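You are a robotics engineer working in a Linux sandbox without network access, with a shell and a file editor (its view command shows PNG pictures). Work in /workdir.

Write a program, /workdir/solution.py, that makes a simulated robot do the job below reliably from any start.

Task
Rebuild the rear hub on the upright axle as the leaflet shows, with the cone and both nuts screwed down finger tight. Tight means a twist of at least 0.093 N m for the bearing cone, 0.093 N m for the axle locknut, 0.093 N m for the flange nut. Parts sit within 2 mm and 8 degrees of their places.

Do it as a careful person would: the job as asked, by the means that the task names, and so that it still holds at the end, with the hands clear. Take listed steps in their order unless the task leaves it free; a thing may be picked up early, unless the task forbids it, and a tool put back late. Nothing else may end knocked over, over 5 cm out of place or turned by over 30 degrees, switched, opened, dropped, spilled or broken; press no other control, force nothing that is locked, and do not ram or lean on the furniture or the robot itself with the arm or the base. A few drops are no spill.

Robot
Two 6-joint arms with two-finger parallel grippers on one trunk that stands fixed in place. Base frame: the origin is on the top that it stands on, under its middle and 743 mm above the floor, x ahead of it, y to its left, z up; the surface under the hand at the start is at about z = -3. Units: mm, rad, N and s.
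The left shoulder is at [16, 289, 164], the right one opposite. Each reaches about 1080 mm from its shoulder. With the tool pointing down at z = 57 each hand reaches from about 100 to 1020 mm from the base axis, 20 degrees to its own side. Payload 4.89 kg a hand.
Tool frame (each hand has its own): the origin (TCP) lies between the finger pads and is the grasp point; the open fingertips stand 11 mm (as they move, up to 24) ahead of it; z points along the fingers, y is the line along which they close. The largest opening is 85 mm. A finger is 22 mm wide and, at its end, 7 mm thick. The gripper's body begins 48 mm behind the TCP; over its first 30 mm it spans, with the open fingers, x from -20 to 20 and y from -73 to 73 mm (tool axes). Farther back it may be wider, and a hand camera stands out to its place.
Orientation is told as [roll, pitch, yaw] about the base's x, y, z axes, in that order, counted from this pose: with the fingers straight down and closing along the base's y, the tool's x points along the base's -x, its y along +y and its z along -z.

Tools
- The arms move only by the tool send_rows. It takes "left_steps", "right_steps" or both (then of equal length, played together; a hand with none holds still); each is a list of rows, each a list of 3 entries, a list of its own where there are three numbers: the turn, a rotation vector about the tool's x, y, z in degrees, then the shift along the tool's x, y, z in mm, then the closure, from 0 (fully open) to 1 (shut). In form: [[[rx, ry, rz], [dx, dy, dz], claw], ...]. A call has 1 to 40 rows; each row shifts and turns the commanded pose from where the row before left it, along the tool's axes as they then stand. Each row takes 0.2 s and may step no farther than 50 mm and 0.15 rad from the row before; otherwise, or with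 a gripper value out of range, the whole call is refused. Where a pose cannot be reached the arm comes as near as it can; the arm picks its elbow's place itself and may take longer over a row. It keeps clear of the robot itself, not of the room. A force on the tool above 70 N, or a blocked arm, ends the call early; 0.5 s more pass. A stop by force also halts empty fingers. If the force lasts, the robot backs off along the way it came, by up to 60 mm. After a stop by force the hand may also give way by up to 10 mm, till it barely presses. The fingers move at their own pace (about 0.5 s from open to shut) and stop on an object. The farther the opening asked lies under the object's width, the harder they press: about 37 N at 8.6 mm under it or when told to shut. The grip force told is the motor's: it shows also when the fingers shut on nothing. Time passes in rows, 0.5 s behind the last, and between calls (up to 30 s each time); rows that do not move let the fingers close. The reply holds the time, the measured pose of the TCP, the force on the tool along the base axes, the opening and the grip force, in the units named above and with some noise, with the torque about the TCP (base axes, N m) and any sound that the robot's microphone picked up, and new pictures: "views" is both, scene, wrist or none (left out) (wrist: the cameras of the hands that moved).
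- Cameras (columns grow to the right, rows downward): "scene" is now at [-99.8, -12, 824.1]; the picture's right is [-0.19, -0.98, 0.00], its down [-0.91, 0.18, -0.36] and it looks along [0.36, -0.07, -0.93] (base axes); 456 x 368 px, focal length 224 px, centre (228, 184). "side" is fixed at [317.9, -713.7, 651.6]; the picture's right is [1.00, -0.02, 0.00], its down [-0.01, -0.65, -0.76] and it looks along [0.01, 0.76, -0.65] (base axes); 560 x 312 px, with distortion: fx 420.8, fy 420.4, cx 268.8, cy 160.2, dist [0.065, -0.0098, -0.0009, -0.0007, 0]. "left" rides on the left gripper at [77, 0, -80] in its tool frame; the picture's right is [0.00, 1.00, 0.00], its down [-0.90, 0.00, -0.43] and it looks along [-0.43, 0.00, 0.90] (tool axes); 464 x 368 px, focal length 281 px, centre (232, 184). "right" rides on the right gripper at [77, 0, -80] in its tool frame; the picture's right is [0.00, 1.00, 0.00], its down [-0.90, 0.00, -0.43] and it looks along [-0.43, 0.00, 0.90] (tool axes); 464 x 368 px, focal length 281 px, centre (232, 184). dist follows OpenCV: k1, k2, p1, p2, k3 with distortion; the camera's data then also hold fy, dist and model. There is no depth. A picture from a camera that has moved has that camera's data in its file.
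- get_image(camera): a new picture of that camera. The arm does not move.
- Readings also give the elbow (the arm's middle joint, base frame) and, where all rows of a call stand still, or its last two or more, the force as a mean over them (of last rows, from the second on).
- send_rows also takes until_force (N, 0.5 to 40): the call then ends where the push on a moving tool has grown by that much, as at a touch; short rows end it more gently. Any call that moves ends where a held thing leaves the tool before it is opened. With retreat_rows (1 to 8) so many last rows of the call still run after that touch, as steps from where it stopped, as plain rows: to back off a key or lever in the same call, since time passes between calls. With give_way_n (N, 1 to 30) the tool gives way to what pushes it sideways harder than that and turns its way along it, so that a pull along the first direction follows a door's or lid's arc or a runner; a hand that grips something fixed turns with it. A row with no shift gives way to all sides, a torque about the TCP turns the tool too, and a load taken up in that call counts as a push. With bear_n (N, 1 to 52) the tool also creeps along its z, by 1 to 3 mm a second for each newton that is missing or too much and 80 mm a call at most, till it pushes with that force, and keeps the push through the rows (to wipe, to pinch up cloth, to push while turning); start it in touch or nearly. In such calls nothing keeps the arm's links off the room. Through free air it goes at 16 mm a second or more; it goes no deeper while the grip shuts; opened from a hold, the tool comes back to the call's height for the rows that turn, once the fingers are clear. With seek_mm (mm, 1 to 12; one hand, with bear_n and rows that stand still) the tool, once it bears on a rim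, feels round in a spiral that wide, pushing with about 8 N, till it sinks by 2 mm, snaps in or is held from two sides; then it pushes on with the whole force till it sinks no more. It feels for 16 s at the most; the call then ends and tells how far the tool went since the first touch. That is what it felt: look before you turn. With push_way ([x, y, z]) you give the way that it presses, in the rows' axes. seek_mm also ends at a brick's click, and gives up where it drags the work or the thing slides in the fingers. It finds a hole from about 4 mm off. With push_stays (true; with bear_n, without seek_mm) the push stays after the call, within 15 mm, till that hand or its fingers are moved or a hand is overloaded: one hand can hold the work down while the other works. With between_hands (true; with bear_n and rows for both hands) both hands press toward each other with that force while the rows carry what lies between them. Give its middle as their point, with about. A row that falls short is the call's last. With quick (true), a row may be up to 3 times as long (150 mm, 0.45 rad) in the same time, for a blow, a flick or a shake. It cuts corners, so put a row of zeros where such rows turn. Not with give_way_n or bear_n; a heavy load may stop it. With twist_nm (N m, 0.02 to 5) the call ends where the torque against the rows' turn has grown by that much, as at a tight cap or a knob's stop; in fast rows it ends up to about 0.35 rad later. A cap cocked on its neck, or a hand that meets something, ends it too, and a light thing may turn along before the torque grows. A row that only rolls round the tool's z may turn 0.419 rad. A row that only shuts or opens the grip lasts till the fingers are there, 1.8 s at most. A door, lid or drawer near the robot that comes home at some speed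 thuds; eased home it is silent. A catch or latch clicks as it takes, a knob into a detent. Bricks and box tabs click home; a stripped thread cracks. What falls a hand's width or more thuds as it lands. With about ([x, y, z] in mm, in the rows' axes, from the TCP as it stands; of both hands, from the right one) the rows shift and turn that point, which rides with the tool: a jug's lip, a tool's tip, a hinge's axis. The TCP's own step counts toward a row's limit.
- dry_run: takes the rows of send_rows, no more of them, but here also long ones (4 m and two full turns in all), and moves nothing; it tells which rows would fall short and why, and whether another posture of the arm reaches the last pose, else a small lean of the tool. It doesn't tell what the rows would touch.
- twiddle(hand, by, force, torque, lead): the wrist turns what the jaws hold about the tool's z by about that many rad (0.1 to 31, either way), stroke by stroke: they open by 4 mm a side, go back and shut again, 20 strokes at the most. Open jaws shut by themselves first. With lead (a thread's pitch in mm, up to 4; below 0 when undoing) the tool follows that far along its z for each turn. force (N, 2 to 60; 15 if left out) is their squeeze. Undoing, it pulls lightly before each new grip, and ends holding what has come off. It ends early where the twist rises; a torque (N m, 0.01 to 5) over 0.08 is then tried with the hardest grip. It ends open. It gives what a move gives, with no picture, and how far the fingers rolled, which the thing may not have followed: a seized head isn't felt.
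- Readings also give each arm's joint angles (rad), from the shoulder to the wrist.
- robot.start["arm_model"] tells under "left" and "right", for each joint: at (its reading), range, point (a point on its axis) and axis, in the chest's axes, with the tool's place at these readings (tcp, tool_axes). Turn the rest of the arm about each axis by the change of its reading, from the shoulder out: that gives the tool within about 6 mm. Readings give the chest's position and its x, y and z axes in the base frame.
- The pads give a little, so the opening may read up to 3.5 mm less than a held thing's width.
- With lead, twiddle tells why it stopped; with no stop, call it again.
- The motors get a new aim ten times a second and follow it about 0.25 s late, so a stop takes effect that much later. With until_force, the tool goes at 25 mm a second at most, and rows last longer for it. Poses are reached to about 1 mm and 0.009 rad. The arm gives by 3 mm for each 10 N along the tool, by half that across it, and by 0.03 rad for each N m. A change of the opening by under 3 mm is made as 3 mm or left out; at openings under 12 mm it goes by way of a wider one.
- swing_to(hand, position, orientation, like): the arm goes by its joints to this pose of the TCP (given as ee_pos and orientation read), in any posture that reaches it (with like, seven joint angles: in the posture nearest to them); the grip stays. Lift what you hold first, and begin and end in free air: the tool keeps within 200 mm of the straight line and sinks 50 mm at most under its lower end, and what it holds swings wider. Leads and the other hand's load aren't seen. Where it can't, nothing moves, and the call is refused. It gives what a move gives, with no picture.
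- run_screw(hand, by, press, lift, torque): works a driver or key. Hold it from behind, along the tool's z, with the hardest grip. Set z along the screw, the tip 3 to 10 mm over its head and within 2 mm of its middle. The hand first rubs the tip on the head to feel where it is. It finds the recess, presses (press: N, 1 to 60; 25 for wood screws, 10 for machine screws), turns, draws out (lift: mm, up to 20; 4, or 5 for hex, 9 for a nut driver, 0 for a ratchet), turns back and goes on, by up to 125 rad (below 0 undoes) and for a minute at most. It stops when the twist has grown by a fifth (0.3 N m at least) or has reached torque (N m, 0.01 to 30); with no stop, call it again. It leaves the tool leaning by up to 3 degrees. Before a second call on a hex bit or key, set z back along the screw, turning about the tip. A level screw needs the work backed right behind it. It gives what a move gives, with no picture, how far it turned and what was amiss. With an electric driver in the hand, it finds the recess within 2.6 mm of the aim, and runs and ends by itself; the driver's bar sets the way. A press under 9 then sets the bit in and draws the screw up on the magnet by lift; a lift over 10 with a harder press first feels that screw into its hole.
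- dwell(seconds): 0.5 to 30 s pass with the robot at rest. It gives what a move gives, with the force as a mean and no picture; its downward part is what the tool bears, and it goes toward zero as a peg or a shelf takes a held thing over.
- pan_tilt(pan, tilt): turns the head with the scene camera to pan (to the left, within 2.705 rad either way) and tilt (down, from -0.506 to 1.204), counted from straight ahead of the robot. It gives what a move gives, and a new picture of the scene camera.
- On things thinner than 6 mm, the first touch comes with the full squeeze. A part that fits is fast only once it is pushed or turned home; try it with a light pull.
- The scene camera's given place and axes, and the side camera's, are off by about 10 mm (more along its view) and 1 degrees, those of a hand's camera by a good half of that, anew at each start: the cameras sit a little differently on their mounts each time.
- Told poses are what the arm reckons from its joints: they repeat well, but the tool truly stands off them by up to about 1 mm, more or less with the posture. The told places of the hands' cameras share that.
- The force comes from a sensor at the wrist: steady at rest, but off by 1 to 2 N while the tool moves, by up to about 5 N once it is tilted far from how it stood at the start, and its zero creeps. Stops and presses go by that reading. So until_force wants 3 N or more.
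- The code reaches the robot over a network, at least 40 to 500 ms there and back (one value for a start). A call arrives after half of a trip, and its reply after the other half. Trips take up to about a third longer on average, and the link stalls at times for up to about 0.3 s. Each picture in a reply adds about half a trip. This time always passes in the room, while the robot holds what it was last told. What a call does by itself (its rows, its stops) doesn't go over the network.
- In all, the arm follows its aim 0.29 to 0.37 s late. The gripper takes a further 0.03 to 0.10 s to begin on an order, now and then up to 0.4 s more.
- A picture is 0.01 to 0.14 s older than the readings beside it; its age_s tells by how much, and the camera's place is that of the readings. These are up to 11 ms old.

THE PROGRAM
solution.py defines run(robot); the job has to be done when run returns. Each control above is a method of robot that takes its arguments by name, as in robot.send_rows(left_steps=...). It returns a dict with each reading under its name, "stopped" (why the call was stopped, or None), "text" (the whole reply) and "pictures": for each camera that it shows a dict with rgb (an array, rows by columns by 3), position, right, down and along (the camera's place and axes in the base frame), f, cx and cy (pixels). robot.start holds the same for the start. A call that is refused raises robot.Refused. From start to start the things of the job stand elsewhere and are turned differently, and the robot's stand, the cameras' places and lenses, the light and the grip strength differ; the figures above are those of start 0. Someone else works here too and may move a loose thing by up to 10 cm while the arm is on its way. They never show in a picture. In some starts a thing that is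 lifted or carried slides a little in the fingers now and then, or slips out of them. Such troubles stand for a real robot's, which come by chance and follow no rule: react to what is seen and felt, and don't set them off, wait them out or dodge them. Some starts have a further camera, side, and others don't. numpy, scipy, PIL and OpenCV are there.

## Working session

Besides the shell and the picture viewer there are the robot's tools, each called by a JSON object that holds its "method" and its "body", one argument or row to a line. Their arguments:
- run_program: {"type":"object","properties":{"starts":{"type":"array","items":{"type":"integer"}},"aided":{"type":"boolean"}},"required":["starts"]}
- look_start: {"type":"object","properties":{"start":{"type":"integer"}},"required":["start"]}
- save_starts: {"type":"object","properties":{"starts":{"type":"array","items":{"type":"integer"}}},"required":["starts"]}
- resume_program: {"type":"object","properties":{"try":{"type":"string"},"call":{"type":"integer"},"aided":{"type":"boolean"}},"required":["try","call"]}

Start 0 reads:
clock: 0.0
left_ee_pos: [549.3, 114.9, 351.1]
left_orientation: [0.0, -0.001, 0.002]
left_wrist_force: [-0.6, -0.1, 0.2]
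left_wrist_torque: [0.02, -0.09, 0.0]
left_opening: 85.0
left_finger_force: 0.0
left_joint angles: [0.325, 0.162, 0.0, 1.382, 1.546, 1.571, 0.325]
left_elbow: [122.9, 390.9, 583.0]
right_ee_pos: [551.2, -293.2, 280.4]
right_orientation: [0.0, 0.0, 0.002]
right_wrist_force: [0.0, 0.0, -0.1]
right_wrist_torque: [-0.01, 0.0, -0.01]
right_opening: 85.0
right_finger_force: 0.1
right_joint angles: [-0.016, 0.007, 0.0, 1.735, 1.744, 1.571, -0.016]
right_elbow: [63.2, -413.0, 589.0]
chest position: [-0.0, 0.1, 164.2]
chest axes: [[1.0, 0.0005, 0.0], [-0.0005, 1.0, 0.0], [0.0, 0.0, 1.0]]
head pan, tilt: [-0.195, 1.201]
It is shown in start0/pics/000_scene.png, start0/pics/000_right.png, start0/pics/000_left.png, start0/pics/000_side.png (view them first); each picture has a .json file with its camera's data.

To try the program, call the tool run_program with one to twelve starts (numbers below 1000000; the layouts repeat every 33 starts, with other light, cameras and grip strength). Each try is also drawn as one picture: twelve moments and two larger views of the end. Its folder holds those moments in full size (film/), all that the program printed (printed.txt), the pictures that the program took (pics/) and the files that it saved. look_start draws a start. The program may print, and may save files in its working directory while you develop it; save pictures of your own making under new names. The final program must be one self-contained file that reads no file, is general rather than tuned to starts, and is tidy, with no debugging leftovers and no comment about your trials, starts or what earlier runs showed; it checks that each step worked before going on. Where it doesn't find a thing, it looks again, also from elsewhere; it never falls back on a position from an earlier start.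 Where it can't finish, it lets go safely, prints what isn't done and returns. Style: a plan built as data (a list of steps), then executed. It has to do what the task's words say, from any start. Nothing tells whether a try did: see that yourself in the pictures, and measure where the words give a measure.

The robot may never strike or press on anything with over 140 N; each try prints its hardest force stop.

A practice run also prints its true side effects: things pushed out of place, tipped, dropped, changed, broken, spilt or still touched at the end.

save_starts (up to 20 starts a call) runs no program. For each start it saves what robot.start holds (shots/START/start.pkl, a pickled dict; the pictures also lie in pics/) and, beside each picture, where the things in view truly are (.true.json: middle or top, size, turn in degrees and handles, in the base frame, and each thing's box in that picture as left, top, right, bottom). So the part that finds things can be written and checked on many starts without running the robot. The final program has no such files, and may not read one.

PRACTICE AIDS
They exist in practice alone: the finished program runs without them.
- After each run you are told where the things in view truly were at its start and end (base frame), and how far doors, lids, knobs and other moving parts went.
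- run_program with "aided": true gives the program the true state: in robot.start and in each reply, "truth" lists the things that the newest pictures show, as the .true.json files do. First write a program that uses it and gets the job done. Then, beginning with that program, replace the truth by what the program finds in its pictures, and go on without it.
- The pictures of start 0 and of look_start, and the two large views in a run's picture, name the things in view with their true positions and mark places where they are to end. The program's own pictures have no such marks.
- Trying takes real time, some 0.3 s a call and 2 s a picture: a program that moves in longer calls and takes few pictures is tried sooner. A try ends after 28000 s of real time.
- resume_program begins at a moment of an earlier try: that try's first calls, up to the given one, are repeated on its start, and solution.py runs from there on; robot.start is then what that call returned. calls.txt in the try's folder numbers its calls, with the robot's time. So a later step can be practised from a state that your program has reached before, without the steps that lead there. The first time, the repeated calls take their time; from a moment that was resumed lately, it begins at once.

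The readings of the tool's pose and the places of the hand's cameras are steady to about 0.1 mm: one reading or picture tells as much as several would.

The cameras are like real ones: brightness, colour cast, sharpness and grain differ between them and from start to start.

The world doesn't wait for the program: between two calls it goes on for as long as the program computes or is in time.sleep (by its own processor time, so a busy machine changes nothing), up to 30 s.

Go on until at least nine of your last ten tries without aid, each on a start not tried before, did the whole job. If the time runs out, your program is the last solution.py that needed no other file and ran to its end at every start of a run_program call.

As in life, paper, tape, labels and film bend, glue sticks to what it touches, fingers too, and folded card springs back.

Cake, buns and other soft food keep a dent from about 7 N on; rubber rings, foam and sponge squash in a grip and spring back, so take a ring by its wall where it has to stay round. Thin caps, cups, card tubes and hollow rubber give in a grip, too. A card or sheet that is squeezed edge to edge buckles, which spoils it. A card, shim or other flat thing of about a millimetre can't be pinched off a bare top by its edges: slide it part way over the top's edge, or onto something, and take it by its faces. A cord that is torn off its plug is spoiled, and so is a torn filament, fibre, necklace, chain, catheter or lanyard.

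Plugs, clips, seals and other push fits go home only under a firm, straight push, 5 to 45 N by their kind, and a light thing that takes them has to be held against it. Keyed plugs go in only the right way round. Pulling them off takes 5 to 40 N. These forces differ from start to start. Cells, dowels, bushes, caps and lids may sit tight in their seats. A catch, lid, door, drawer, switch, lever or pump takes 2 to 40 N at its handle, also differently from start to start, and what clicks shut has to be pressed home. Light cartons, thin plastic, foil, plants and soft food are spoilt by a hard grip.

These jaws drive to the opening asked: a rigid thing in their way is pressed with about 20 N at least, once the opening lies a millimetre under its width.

```bash
cd /workdir; ls -laR . | head -50; cat start0/pics/*.json; nproc; free -g
```

```text
.:
total 16
drwxr-xr-x  4 agent agent 4096 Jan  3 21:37 .
drwxr-xr-x 22 root  root  4096 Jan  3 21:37 ..
drwxr-xr-x  2 agent agent 4096 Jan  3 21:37 pics
drwxr-xr-x  3 agent agent 4096 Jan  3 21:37 start0

./pics:
total 8
drwxr-xr-x 2 agent agent 4096 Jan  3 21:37 .
drwxr-xr-x 4 agent agent 4096 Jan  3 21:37 ..

./start0:
total 12
drwxr-xr-x 3 agent agent 4096 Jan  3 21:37 .
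drwxr-xr-x 4 agent agent 4096 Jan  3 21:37 ..
drwxr-xr-x 2 agent agent 4096 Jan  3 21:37 pics

./start0/pics:
total 996
drwxr-xr-x 2 agent agent   4096 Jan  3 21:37 .
drwxr-xr-x 3 agent agent   4096 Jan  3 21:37 ..
-rw-r--r-- 1 agent agent    194 Jan  1  1970 000_left.json
-rw-r--r-- 1 agent agent 259909 Jan  1  1970 000_left.png
-rw-r--r-- 1 agent agent    194 Jan  1  1970 000_right.json
-rw-r--r-- 1 agent agent 231067 Jan  1  1970 000_right.png
-rw-r--r-- 1 agent agent    193 Jan  1  1970 000_scene.json
-rw-r--r-- 1 agent agent 238661 Jan  1  1970 000_scene.png
-rw-r--r-- 1 agent agent    275 Jan  1  1970 000_side.json
-rw-r--r-- 1 agent agent 256862 Jan  1  1970 000_side.png
{"position": [473.7, 113.9, 430.2], "right": [0.0012, 1.0, -0.0003], "down": [0.9025, -0.0009, 0.4306], "along": [0.4306, -0.0009, -0.9025], "f": 280.9, "cx": 232.0, "cy": 184.0, "age_s": 0.035}{"position": [473.9, -293.2, 361.0], "right": [0.0015, 1.0, 0.0002], "down": [0.9026, -0.0014, 0.4305], "along": [0.4305, -0.0006, -0.9026], "f": 280.9, "cx": 232.0, "cy": 184.0, "age_s": 0.027}{"position": [-99.8, -12.0, 824.1], "right": [-0.1942, -0.981, 0.0], "down": [-0.9143, 0.181, -0.3624], "along": [0.3555, -0.0704, -0.932], "f": 223.7, "cx": 228.0, "cy": 184.0, "age_s": 0.042}{"position": [317.9, -713.7, 651.6], "right": [0.9998, -0.0197, 0.0], "down": [-0.0128, -0.6523, -0.7578], "along": [0.0149, 0.7577, -0.6524], "f": 420.8, "cx": 268.8, "cy": 160.2, "fy": 420.4, "dist": [0.065, -0.0098, -0.0009, -0.0007, 0], "model": "radial", "age_s": 0.021}2
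               total        used        free      shared  buff/cache   available
Mem:               3           0           3           0           0           3
Swap:              0           0           0
```

View /workdir/start0/pics/000_scene.png

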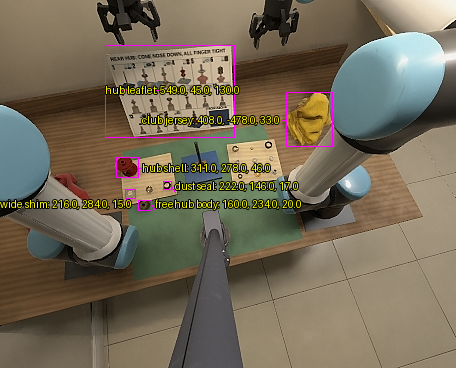

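View /workdir/start0/pics/000_right.png

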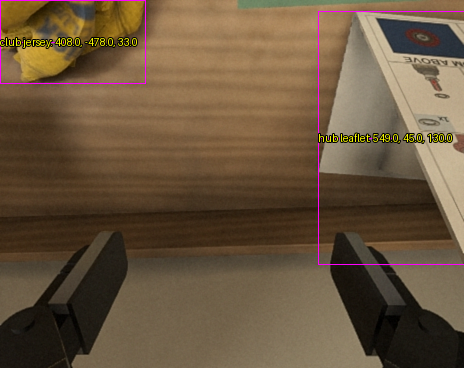

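View /workdir/start0/pics/000_left.png

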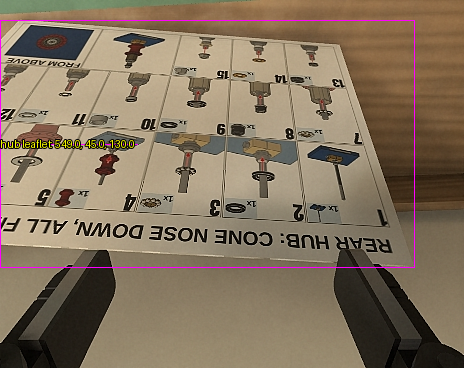

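View /workdir/start0/pics/000_side.png

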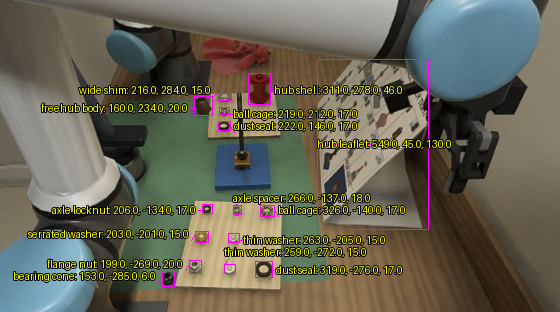

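{"method": "save_starts", "body": {
  "starts": [0,1,2,3,4,5,6,7,8,9,10,11,12,13,14,15,16,17,18,19]
}}

```text
shots/0: start.pkl, pics/000_scene.true.json, pics/000_right.true.json, pics/000_left.true.json, pics/000_side.true.json
shots/1: start.pkl, pics/000_scene.true.json, pics/000_right.true.json, pics/000_left.true.json, pics/000_side.true.json
shots/2: start.pkl, pics/000_scene.true.json, pics/000_right.true.json, pics/000_left.true.json, pics/000_side.true.json
shots/3: start.pkl, pics/000_scene.true.json, pics/000_right.true.json, pics/000_left.true.json, pics/000_side.true.json
shots/4: start.pkl, pics/000_scene.true.json, pics/000_right.true.json, pics/000_left.true.json, pics/000_side.true.json
shots/5: start.pkl, pics/000_scene.true.json, pics/000_right.true.json, pics/000_left.true.json, pics/000_side.true.json
shots/6: start.pkl, pics/000_scene.true.json, pics/000_right.true.json, pics/000_left.true.json, pics/000_side.true.json
shots/7: start.pkl, pics/000_scene.true.json, pics/000_right.true.json, pics/000_left.true.json, pics/000_side.true.json
shots/8: start.pkl, pics/000_scene.true.json, pics/000_right.true.json, pics/000_left.true.json, pics/000_side.true.json
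shots/9: start.pkl, pics/000_scene.true.json, pics/000_right.true.json, pics/000_left.true.json, pics/000_side.true.json
shots/10: start.pkl, pics/000_scene.true.json, pics/000_right.true.json, pics/000_left.true.json, pics/000_side.true.json
shots/11: start.pkl, pics/000_scene.true.json, pics/000_right.true.json, pics/000_left.true.json, pics/000_side.true.json
shots/12: start.pkl, pics/000_scene.true.json, pics/000_right.true.json, pics/000_left.true.json, pics/000_side.true.json
shots/13: start.pkl, pics/000_scene.true.json, pics/000_right.true.json, pics/000_left.true.json, pics/000_side.true.json
shots/14: start.pkl, pics/000_scene.true.json, pics/000_right.true.json, pics/000_left.true.json, pics/000_side.true.json
shots/15: start.pkl, pics/000_scene.true.json, pics/000_right.true.json, pics/000_left.true.json, pics/000_side.true.json
shots/16: start.pkl, pics/000_scene.true.json, pics/000_right.true.json, pics/000_left.true.json, pics/000_side.true.json
shots/17: start.pkl, pics/000_scene.true.json, pics/000_right.true.json, pics/000_left.true.json, pics/000_side.true.json
shots/18: start.pkl, pics/000_scene.true.json, pics/000_right.true.json, pics/000_left.true.json, pics/000_side.true.json
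shots/19: start.pkl, pics/000_scene.true.json, pics/000_right.true.json, pics/000_left.true.json, pics/000_side.true.json
```

{"method": "look_start", "body": {
  "start": 1
}}

```text
clock: 0.0
left_ee_pos: [555.3, 85.0, 319.8]
left_orientation: [-0.002, -0.002, 0.0]
left_wrist_force: [0.1, 0.0, 0.1]
left_wrist_torque: [0.0, 0.02, 0.01]
left_opening: 85.0
left_finger_force: 0.1
left_joint angles: [0.368, 0.215, 0.0, 1.4, 1.616, 1.571, 0.37]
left_elbow: [141.9, 380.9, 578.9]
right_ee_pos: [619.4, -381.8, 279.5]
right_orientation: [0.0, 0.0, 0.0]
right_wrist_force: [0.2, 0.1, -0.2]
right_wrist_torque: [-0.02, 0.02, 0.01]
right_opening: 85.0
right_finger_force: 0.0
right_joint angles: [-0.173, 0.136, 0.0, 1.599, 1.735, 1.571, -0.175]
right_elbow: [117.8, -423.0, 585.1]
chest position: [0.0, 0.1, 164.1]
chest axes: [[1.0, 0.0001, 0.0], [-0.0001, 1.0, 0.0], [0.0, 0.0, 1.0]]
head pan, tilt: [0.021, 1.087]
pictures: runs/002_start1/pics/000_scene.png, runs/002_start1/pics/000_right.png, runs/002_start1/pics/000_left.png, runs/002_start1/pics/000_side.png
```

```bash
cd /workdir; ls shots/0 shots/0/pics; for f in shots/0/pics/*.true.json; do echo $f; cat $f; echo; done; python3 -c "
import pickle
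d=pickle.load(open('shots/0/start.pkl','rb'))
for k,v in d.items():
    if k!='pictures': print(k,v)
print({k:{a:(b if a!='rgb' else b.shape) for a,b in v.items()} for k,v in d['pictures'].items()})
"; python3 -V; pip list 2>/dev/null
```

```text
shots/0:
pics
start.pkl

shots/0/pics:
000_left.json
000_left.png
000_left.true.json
000_right.json
000_right.png
000_right.true.json
000_scene.json
000_scene.png
000_scene.true.json
000_side.json
000_side.png
000_side.true.json
shots/0/pics/000_left.true.json
{"time_s": 0.0, "things": [{"name": "hub shell", "centre": [311.0, 278.0, 46.0], "size": [57.0, 57.0, 80.0], "yaw": -88.0, "tilt": 0, "foot_top_z": [6.0, 86.0]}, {"name": "freehub body", "centre": [160.0, 234.0, 20.0], "size": [36.0, 36.0, 36.0], "yaw": -156.0, "tilt": 17, "foot_top_z": [-4.0, 44.0]}, {"name": "wide shim", "centre": [216.0, 284.0, 15.0], "size": [37.0, 37.0, 2.0], "yaw": -88.0, "tilt": 0, "foot_top_z": [14.0, 16.0]}, {"name": "ball cage", "centre": [219.0, 212.0, 17.0], "size": [26.0, 26.0, 6.0], "yaw": -88.0, "tilt": 0, "foot_top_z": [14.0, 21.0]}, {"name": "dust seal", "centre": [222.0, 146.0, 17.0], "size": [29.0, 29.0, 5.0], "yaw": -88.0, "tilt": 0, "foot_top_z": [14.0, 19.0]}, {"name": "ball cage", "centre": [326.0, -140.0, 17.0], "size": [26.0, 26.0, 6.0], "yaw": -93.0, "tilt": 0, "foot_top_z": [14.0, 21.0]}, {"name": "dust seal", "centre": [319.0, -276.0, 17.0], "size": [29.0, 29.0, 5.0], "yaw": -93.0, "tilt": 0, "foot_top_z": [14.0, 19.0]}, {"name": "axle spacer", "centre": [266.0, -137.0, 18.0], "size": [15.0, 15.0, 8.0], "yaw": -93.0, "tilt": 0, "foot_top_z": [14.0, 22.0]}, {"name": "thin washer", "centre": [263.0, -205.0, 15.0], "size": [17.0, 17.0, 2.0], "yaw": -93.0, "tilt": 0, "foot_top_z": [14.0, 16.0]}, {"name": "thin washer", "centre": [259.0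, -272.0, 15.0], "size": [17.0, 17.0, 2.0], "yaw": -93.0, "tilt": 0, "foot_top_z": [14.0, 16.0]}, {"name": "serrated washer", "centre": [203.0, -201.0, 15.0], "size": [23.0, 23.0, 2.0], "yaw": -93.0, "tilt": 0, "foot_top_z": [14.0, 17.0]}, {"name": "bearing cone", "centre": [153.0, -285.0, 6.0], "size": [19.0, 19.0, 18.0], "yaw": 117.0, "tilt": 0, "foot_top_z": [-3.0, 15.0]}, {"name": "axle locknut", "centre": [206.0, -134.0, 17.0], "size": [20.0, 17.0, 6.0], "yaw": -93.0, "tilt": 0, "foot_top_z": [14.0, 20.0]}, {"name": "flange nut", "centre": [199.0, -269.0, 20.0], "size": [20.0, 20.0, 11.0], "yaw": -93.0, "tilt": 0, "foot_top_z": [14.0, 25.0]}, {"name": "hub leaflet", "centre": [549.0, 45.0, 130.0], "size": [420.0, 193.0, 265.0], "yaw": -94.0, "tilt": 0, "foot_top_z": [-3.0, 263.0], "box": [0, 20, 414, 267]}, {"name": "club jersey", "centre": [408.0, -478.0, 33.0], "corners": [[297.0, -415.0, 1.0], [384.0, -579.0, 3.0], [513.0, -537.0, 4.0], [443.0, -392.0, 7.0]], "top_z": 125.0, "own_corners": [[327.0, -477.0, -1.0], [402.0, -455.0, -1.0], [428.0, -576.0, -2.0], [344.0, -408.0, 0.0]], "lies_open": 0.17, "neck": [502.0, -527.0, -1.0]}]}
shots/0/pics/000_right.true.json
{"time_s": 0.0, "things": [{"name": "hub shell", "centre": [311.0, 278.0, 46.0], "size": [57.0, 57.0, 80.0], "yaw": -88.0, "tilt": 0, "foot_top_z": [6.0, 86.0]}, {"name": "freehub body", "centre": [160.0, 234.0, 20.0], "size": [36.0, 36.0, 36.0], "yaw": -156.0, "tilt": 17, "foot_top_z": [-4.0, 44.0]}, {"name": "wide shim", "centre": [216.0, 284.0, 15.0], "size": [37.0, 37.0, 2.0], "yaw": -88.0, "tilt": 0, "foot_top_z": [14.0, 16.0]}, {"name": "ball cage", "centre": [219.0, 212.0, 17.0], "size": [26.0, 26.0, 6.0], "yaw": -88.0, "tilt": 0, "foot_top_z": [14.0, 21.0]}, {"name": "dust seal", "centre": [222.0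, 146.0, 17.0], "size": [29.0, 29.0, 5.0], "yaw": -88.0, "tilt": 0, "foot_top_z": [14.0, 19.0]}, {"name": "ball cage", "centre": [326.0, -140.0, 17.0], "size": [26.0, 26.0, 6.0], "yaw": -93.0, "tilt": 0, "foot_top_z": [14.0, 21.0]}, {"name": "dust seal", "centre": [319.0, -276.0, 17.0], "size": [29.0, 29.0, 5.0], "yaw": -93.0, "tilt": 0, "foot_top_z": [14.0, 19.0]}, {"name": "axle spacer", "centre": [266.0, -137.0, 18.0], "size": [15.0, 15.0, 8.0], "yaw": -93.0, "tilt": 0, "foot_top_z": [14.0, 22.0]}, {"name": "thin washer", "centre": [263.0, -205.0, 15.0], "size": [17.0, 17.0, 2.0], "yaw": -93.0, "tilt": 0, "foot_top_z": [14.0, 16.0]}, {"name": "thin washer", "centre": [259.0, -272.0, 15.0], "size": [17.0, 17.0, 2.0], "yaw": -93.0, "tilt": 0, "foot_top_z": [14.0, 16.0]}, {"name": "serrated washer", "centre": [203.0, -201.0, 15.0], "size": [23.0, 23.0, 2.0], "yaw": -93.0, "tilt": 0, "foot_top_z": [14.0, 17.0]}, {"name": "bearing cone", "centre": [153.0, -285.0, 6.0], "size": [19.0, 19.0, 18.0], "yaw": 117.0, "tilt": 0, "foot_top_z": [-3.0, 15.0]}, {"name": "axle locknut", "centre": [206.0, -134.0, 17.0], "size": [20.0, 17.0, 6.0], "yaw": -93.0, "tilt": 0, "foot_top_z": [14.0, 20.0]}, {"name": "flange nut", "centre": [199.0, -269.0, 20.0], "size": [20.0, 20.0, 11.0], "yaw": -93.0, "tilt": 0, "foot_top_z": [14.0, 25.0]}, {"name": "hub leaflet", "centre": [549.0, 45.0, 130.0], "size": [420.0, 193.0, 265.0], "yaw": -94.0, "tilt": 0, "foot_top_z": [-3.0, 263.0], "box": [318, 11, 464, 264]}, {"name": "club jersey", "centre": [408.0, -478.0, 33.0], "corners": [[297.0, -415.0, 1.0], [384.0, -579.0, 3.0], [513.0, -537.0, 4.0], [443.0, -392.0, 7.0]], "top_z": 125.0, "own_corners": [[327.0, -477.0, -1.0], [402.0, -455.0, -1.0], [428.0, -576.0, -2.0], [344.0, -408.0, 0.0]], "lies_open":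 0.17, "neck": [502.0, -527.0, -1.0], "box": [0, 0, 145, 83]}]}
shots/0/pics/000_scene.true.json
{"time_s": 0.0, "things": [{"name": "hub shell", "centre": [311.0, 278.0, 46.0], "size": [57.0, 57.0, 80.0], "yaw": -88.0, "tilt": 0, "foot_top_z": [6.0, 86.0], "box": [116, 157, 138, 177]}, {"name": "freehub body", "centre": [160.0, 234.0, 20.0], "size": [36.0, 36.0, 36.0], "yaw": -156.0, "tilt": 17, "foot_top_z": [-4.0, 44.0], "box": [138, 200, 151, 210]}, {"name": "wide shim", "centre": [216.0, 284.0, 15.0], "size": [37.0, 37.0, 2.0], "yaw": -88.0, "tilt": 0, "foot_top_z": [14.0, 16.0], "box": [125, 189, 135, 198]}, {"name": "ball cage", "centre": [219.0, 212.0, 17.0], "size": [26.0, 26.0, 6.0], "yaw": -88.0, "tilt": 0, "foot_top_z": [14.0, 21.0]}, {"name": "dust seal", "centre": [222.0, 146.0, 17.0], "size": [29.0, 29.0, 5.0], "yaw": -88.0, "tilt": 0, "foot_top_z": [14.0, 19.0], "box": [163, 181, 171, 189]}, {"name": "ball cage", "centre": [326.0, -140.0, 17.0], "size": [26.0, 26.0, 6.0], "yaw": -93.0, "tilt": 0, "foot_top_z": [14.0, 21.0]}, {"name": "dust seal", "centre": [319.0, -276.0, 17.0], "size": [29.0, 29.0, 5.0], "yaw": -93.0, "tilt": 0, "foot_top_z": [14.0, 19.0]}, {"name": "axle spacer", "centre": [266.0, -137.0, 18.0], "size": [15.0, 15.0, 8.0], "yaw": -93.0, "tilt": 0, "foot_top_z": [14.0, 22.0]}, {"name": "thin washer", "centre": [263.0, -205.0, 15.0], "size": [17.0, 17.0, 2.0], "yaw": -93.0, "tilt": 0, "foot_top_z": [14.0, 16.0]}, {"name": "thin washer", "centre": [259.0, -272.0, 15.0], "size": [17.0, 17.0, 2.0], "yaw": -93.0, "tilt": 0, "foot_top_z": [14.0, 16.0]}, {"name": "serrated washer", "centre": [203.0, -201.0, 15.0], "size": [23.0, 23.0, 2.0], "yaw": -93.0, "tilt": 0, "foot_top_z": [14.0, 17.0]}, {"name": "bearing cone", "centre": [153.0, -285.0, 6.0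], "size": [19.0, 19.0, 18.0], "yaw": 117.0, "tilt": 0, "foot_top_z": [-3.0, 15.0]}, {"name": "axle locknut", "centre": [206.0, -134.0, 17.0], "size": [20.0, 17.0, 6.0], "yaw": -93.0, "tilt": 0, "foot_top_z": [14.0, 20.0]}, {"name": "flange nut", "centre": [199.0, -269.0, 20.0], "size": [20.0, 20.0, 11.0], "yaw": -93.0, "tilt": 0, "foot_top_z": [14.0, 25.0]}, {"name": "hub leaflet", "centre": [549.0, 45.0, 130.0], "size": [420.0, 193.0, 265.0], "yaw": -94.0, "tilt": 0, "foot_top_z": [-3.0, 263.0], "box": [105, 45, 234, 137]}, {"name": "club jersey", "centre": [408.0, -478.0, 33.0], "corners": [[297.0, -415.0, 1.0], [384.0, -579.0, 3.0], [513.0, -537.0, 4.0], [443.0, -392.0, 7.0]], "top_z": 125.0, "own_corners": [[327.0, -477.0, -1.0], [402.0, -455.0, -1.0], [428.0, -576.0, -2.0], [344.0, -408.0, 0.0]], "lies_open": 0.17, "neck": [502.0, -527.0, -1.0], "box": [286, 92, 332, 146]}]}
shots/0/pics/000_side.true.json
{"time_s": 0.0, "things": [{"name": "hub shell", "centre": [311.0, 278.0, 46.0], "size": [57.0, 57.0, 80.0], "yaw": -88.0, "tilt": 0, "foot_top_z": [6.0, 86.0], "box": [248, 73, 270, 104]}, {"name": "freehub body", "centre": [160.0, 234.0, 20.0], "size": [36.0, 36.0, 36.0], "yaw": -156.0, "tilt": 17, "foot_top_z": [-4.0, 44.0], "box": [194, 96, 212, 115]}, {"name": "wide shim", "centre": [216.0, 284.0, 15.0], "size": [37.0, 37.0, 2.0], "yaw": -88.0, "tilt": 0, "foot_top_z": [14.0, 16.0], "box": [217, 93, 231, 100]}, {"name": "ball cage", "centre": [219.0, 212.0, 17.0], "size": [26.0, 26.0, 6.0], "yaw": -88.0, "tilt": 0, "foot_top_z": [14.0, 21.0], "box": [219, 107, 229, 114]}, {"name": "dust seal", "centre": [222.0, 146.0, 17.0], "size": [29.0, 29.0, 5.0], "yaw": -88.0, "tilt": 0, "foot_top_z": [14.0, 19.0], "box": [218, 121, 230, 130]}, {"name": "ball cage", "centre":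 [326.0, -140.0, 17.0], "size": [26.0, 26.0, 6.0], "yaw": -93.0, "tilt": 0, "foot_top_z": [14.0, 21.0], "box": [260, 205, 274, 216]}, {"name": "dust seal", "centre": [319.0, -276.0, 17.0], "size": [29.0, 29.0, 5.0], "yaw": -93.0, "tilt": 0, "foot_top_z": [14.0, 19.0], "box": [255, 261, 272, 277]}, {"name": "axle spacer", "centre": [266.0, -137.0, 18.0], "size": [15.0, 15.0, 8.0], "yaw": -93.0, "tilt": 0, "foot_top_z": [14.0, 22.0], "box": [233, 205, 241, 214]}, {"name": "thin washer", "centre": [263.0, -205.0, 15.0], "size": [17.0, 17.0, 2.0], "yaw": -93.0, "tilt": 0, "foot_top_z": [14.0, 16.0], "box": [228, 233, 239, 242]}, {"name": "thin washer", "centre": [259.0, -272.0, 15.0], "size": [17.0, 17.0, 2.0], "yaw": -93.0, "tilt": 0, "foot_top_z": [14.0, 16.0], "box": [224, 264, 235, 273]}, {"name": "serrated washer", "centre": [203.0, -201.0, 15.0], "size": [23.0, 23.0, 2.0], "yaw": -93.0, "tilt": 0, "foot_top_z": [14.0, 17.0], "box": [195, 231, 208, 242]}, {"name": "bearing cone", "centre": [153.0, -285.0, 6.0], "size": [19.0, 19.0, 18.0], "yaw": 117.0, "tilt": 0, "foot_top_z": [-3.0, 15.0], "box": [162, 271, 174, 286]}, {"name": "axle locknut", "centre": [206.0, -134.0, 17.0], "size": [20.0, 17.0, 6.0], "yaw": -93.0, "tilt": 0, "foot_top_z": [14.0, 20.0], "box": [202, 204, 212, 213]}, {"name": "flange nut", "centre": [199.0, -269.0, 20.0], "size": [20.0, 20.0, 11.0], "yaw": -93.0, "tilt": 0, "foot_top_z": [14.0, 25.0], "box": [189, 260, 201, 273]}, {"name": "hub leaflet", "centre": [549.0, 45.0, 130.0], "size": [420.0, 193.0, 265.0], "yaw": -94.0, "tilt": 0, "foot_top_z": [-3.0, 263.0], "box": [317, 59, 428, 229]}, {"name": "club jersey", "centre": [408.0, -478.0, 33.0], "corners": [[297.0, -415.0, 1.0], [384.0, -579.0, 3.0], [513.0, -537.0, 4.0], [443.0, -392.0, 7.0]],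 "top_z": 125.0, "own_corners": [[327.0, -477.0, -1.0], [402.0, -455.0, -1.0], [428.0, -576.0, -2.0], [344.0, -408.0, 0.0]], "lies_open": 0.17, "neck": [502.0, -527.0, -1.0]}]}
stopped None
text clock: 0.0
left_ee_pos: [549.3, 114.9, 351.1]
left_orientation: [0.0, -0.001, 0.002]
left_wrist_force: [-0.6, -0.1, 0.2]
left_wrist_torque: [0.02, -0.09, 0.0]
left_opening: 85.0
left_finger_force: 0.0
left_joint angles: [0.325, 0.162, 0.0, 1.382, 1.546, 1.571, 0.325]
left_elbow: [122.9, 390.9, 583.0]
right_ee_pos: [551.2, -293.2, 280.4]
right_orientation: [0.0, 0.0, 0.002]
right_wrist_force: [0.0, 0.0, -0.1]
right_wrist_torque: [-0.01, 0.0, -0.01]
right_opening: 85.0
right_finger_force: 0.1
right_joint angles: [-0.016, 0.007, 0.0, 1.735, 1.744, 1.571, -0.016]
right_elbow: [63.2, -413.0, 589.0]
chest position: [-0.0, 0.1, 164.2]
chest axes: [[1.0, 0.0005, 0.0], [-0.0005, 1.0, 0.0], [0.0, 0.0, 1.0]]
head pan, tilt: [-0.195, 1.201]
clock 0.0
left_ee_pos [549.3, 114.9, 351.1]
left_orientation [0.0, -0.001, 0.002]
left_wrist_force [-0.6, -0.1, 0.2]
left_wrist_torque [0.02, -0.09, 0.0]
left_opening 85.0
left_finger_force 0.0
left_joint angles [0.325, 0.162, 0.0, 1.382, 1.546, 1.571, 0.325]
left_elbow [122.9, 390.9, 583.0]
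right_ee_pos [551.2, -293.2, 280.4]
right_orientation [0.0, 0.0, 0.002]
right_wrist_force [0.0, 0.0, -0.1]
right_wrist_torque [-0.01, 0.0, -0.01]
right_opening 85.0
right_finger_force 0.1
right_joint angles [-0.016, 0.007, 0.0, 1.735, 1.744, 1.571, -0.016]
right_elbow [63.2, -413.0, 589.0]
chest position [-0.0, 0.1, 164.2]
chest axes [[1.0, 0.0005, 0.0], [-0.0005, 1.0, 0.0], [0.0, 0.0, 1.0]]
head pan, tilt [-0.195, 1.201]
arm_model {'left': {'at': [0.32393, 0.16284, 0.00017, 1.38317, 1.54689, 1.57097, 0.32463], 'range': [[-2.96706, 2.96706], [-1.65806, 1.95477], [0.0, 0.0], [0.03491, 2.86234], [-1.15192, 4.76475], [-2.96706, 2.96706], [-3.05433, 3.05433]], 'point': [[60.0, 420.0, 0.0], [16.1, 289.2, 0.0], [16.1, 289.2, 0.0], [123.1, 391.4, 419.4], [494.6, 266.7, 429.1], [454.2, 146.3, 429.1], [549.1, 114.5, 329.2]], 'axis': [[0.0, 0.0, -1.0], [0.3183, 0.948, 0.0], [0.0, 0.0, 0.0], [0.3183, 0.948, 0.0], [-0.3183, -0.948, 0.0], [0.948, -0.3183, 0.0009], [-0.0009, 0.0, 1.0]], 'slides': [False, False, False, False, False, False, False], 'tcp': [549.2, 114.4, 187.2], 'tool_axes': [[-1.0, -0.0006, -0.0009], [-0.0006, 1.0, 0.0], [0.0009, 0.0, -1.0]]}, 'right': {'at': [-0.01501, 0.00663, 0.0, 1.73556, 1.74289, 1.57045, -0.01553], 'range': [[-2.96706, 2.96706], [-1.65806, 1.95477], [0.0, 0.0], [0.03491, 2.86234], [-1.15192, 4.76475], [-2.96706, 2.96706], [-3.05433, 3.05433]], 'point': [[60.0, -420.0, 0.0], [62.1, -282.0, 0.0], [62.1, -282.0, 0.0], [62.9, -413.0, 425.0], [449.1, -418.8, 358.2], [451.0, -291.8, 358.2], [551.1, -293.3, 258.2]], 'axis': [[0.0, 0.0, 1.0], [0.015, 0.9999, 0.0], [0.0, 0.0, 0.0], [0.015, 0.9999, 0.0], [-0.015, -0.9999, 0.0], [-0.9999, 0.015, -0.0007], [0.0007, 0.0003, -1.0]], 'slides': [False, False, False, False, False, False, False], 'tcp': [551.2, -293.3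, 116.2], 'tool_axes': [[-1.0, -0.0005, -0.0007], [-0.0005, 1.0, 0.0003], [0.0007, 0.0003, -1.0]]}}
{'scene': {'position': array([-99.8, -12. , 824.1]), 'right': array([-0.1942, -0.981 ,  0.    ]), 'down': array([-0.9143,  0.181 , -0.3624]), 'along': array([ 0.3555, -0.0704, -0.932 ]), 'f': 223.7, 'cx': 228.0, 'cy': 184.0, 'age_s': 0.042, 'rgb': (368, 456, 3)}, 'right': {'position': array([ 473.9, -293.2,  361. ]), 'right': array([1.5e-03, 1.0e+00, 2.0e-04]), 'down': array([ 0.9026, -0.0014,  0.4305]), 'along': array([ 4.305e-01, -6.000e-04, -9.026e-01]), 'f': 280.9, 'cx': 232.0, 'cy': 184.0, 'age_s': 0.027, 'rgb': (368, 464, 3)}, 'left': {'position': array([473.7, 113.9, 430.2]), 'right': array([ 1.2e-03,  1.0e+00, -3.0e-04]), 'down': array([ 9.025e-01, -9.000e-04,  4.306e-01]), 'along': array([ 4.306e-01, -9.000e-04, -9.025e-01]), 'f': 280.9, 'cx': 232.0, 'cy': 184.0, 'age_s': 0.035, 'rgb': (368, 464, 3)}, 'side': {'position': array([ 317.9, -713.7,  651.6]), 'right': array([ 0.9998, -0.0197,  0.    ]), 'down': array([-0.0128, -0.6523, -0.7578]), 'along': array([ 0.0149,  0.7577, -0.6524]), 'f': 420.8, 'cx': 268.8, 'cy': 160.2, 'fy': 420.4, 'dist': array([ 0.065 , -0.0098, -0.0009, -0.0007,  0.    ]), 'model': 'radial', 'age_s': 0.021, 'rgb': (312, 560, 3)}}
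Python 3.13.15
```

{"method": "save_starts", "body": {
  "starts": [20,21,22,23,24,25,26,27,28,29,30,31,32,33,34,35,36,37,38,39]
}}

```text
shots/20: start.pkl, pics/000_scene.true.json, pics/000_right.true.json, pics/000_left.true.json, pics/000_side.true.json
shots/21: start.pkl, pics/000_scene.true.json, pics/000_right.true.json, pics/000_left.true.json, pics/000_side.true.json
shots/22: start.pkl, pics/000_scene.true.json, pics/000_right.true.json, pics/000_left.true.json, pics/000_side.true.json
shots/23: start.pkl, pics/000_scene.true.json, pics/000_right.true.json, pics/000_left.true.json, pics/000_side.true.json
shots/24: start.pkl, pics/000_scene.true.json, pics/000_right.true.json, pics/000_left.true.json, pics/000_side.true.json
shots/25: start.pkl, pics/000_scene.true.json, pics/000_right.true.json, pics/000_left.true.json, pics/000_side.true.json
shots/26: start.pkl, pics/000_scene.true.json, pics/000_right.true.json, pics/000_left.true.json, pics/000_side.true.json
shots/27: start.pkl, pics/000_scene.true.json, pics/000_right.true.json, pics/000_left.true.json, pics/000_side.true.json
shots/28: start.pkl, pics/000_scene.true.json, pics/000_right.true.json, pics/000_left.true.json, pics/000_side.true.json
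shots/29: start.pkl, pics/000_scene.true.json, pics/000_right.true.json, pics/000_left.true.json, pics/000_side.true.json
shots/30: start.pkl, pics/000_scene.true.json, pics/000_right.true.json, pics/000_left.true.json, pics/000_side.true.json
shots/31: start.pkl, pics/000_scene.true.json, pics/000_right.true.json, pics/000_left.true.json, pics/000_side.true.json
shots/32: start.pkl, pics/000_scene.true.json, pics/000_right.true.json, pics/000_left.true.json, pics/000_side.true.json
shots/33: start.pkl, pics/000_scene.true.json, pics/000_right.true.json, pics/000_left.true.json, pics/000_side.true.json
shots/34: start.pkl, pics/000_scene.true.json, pics/000_right.true.json, pics/000_left.true.json, pics/000_side.true.json
shots/35: start.pkl, pics/000_scene.true.json, pics/000_right.true.json, pics/000_left.true.json, pics/000_side.true.json
shots/36: start.pkl, pics/000_scene.true.json, pics/000_right.true.json, pics/000_left.true.json, pics/000_side.true.json
shots/37: start.pkl, pics/000_scene.true.json, pics/000_right.true.json, pics/000_left.true.json, pics/000_side.true.json
shots/38: start.pkl, pics/000_scene.true.json, pics/000_right.true.json, pics/000_left.true.json, pics/000_side.true.json
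shots/39: start.pkl, pics/000_scene.true.json, pics/000_right.true.json, pics/000_left.true.json, pics/000_side.true.json
```

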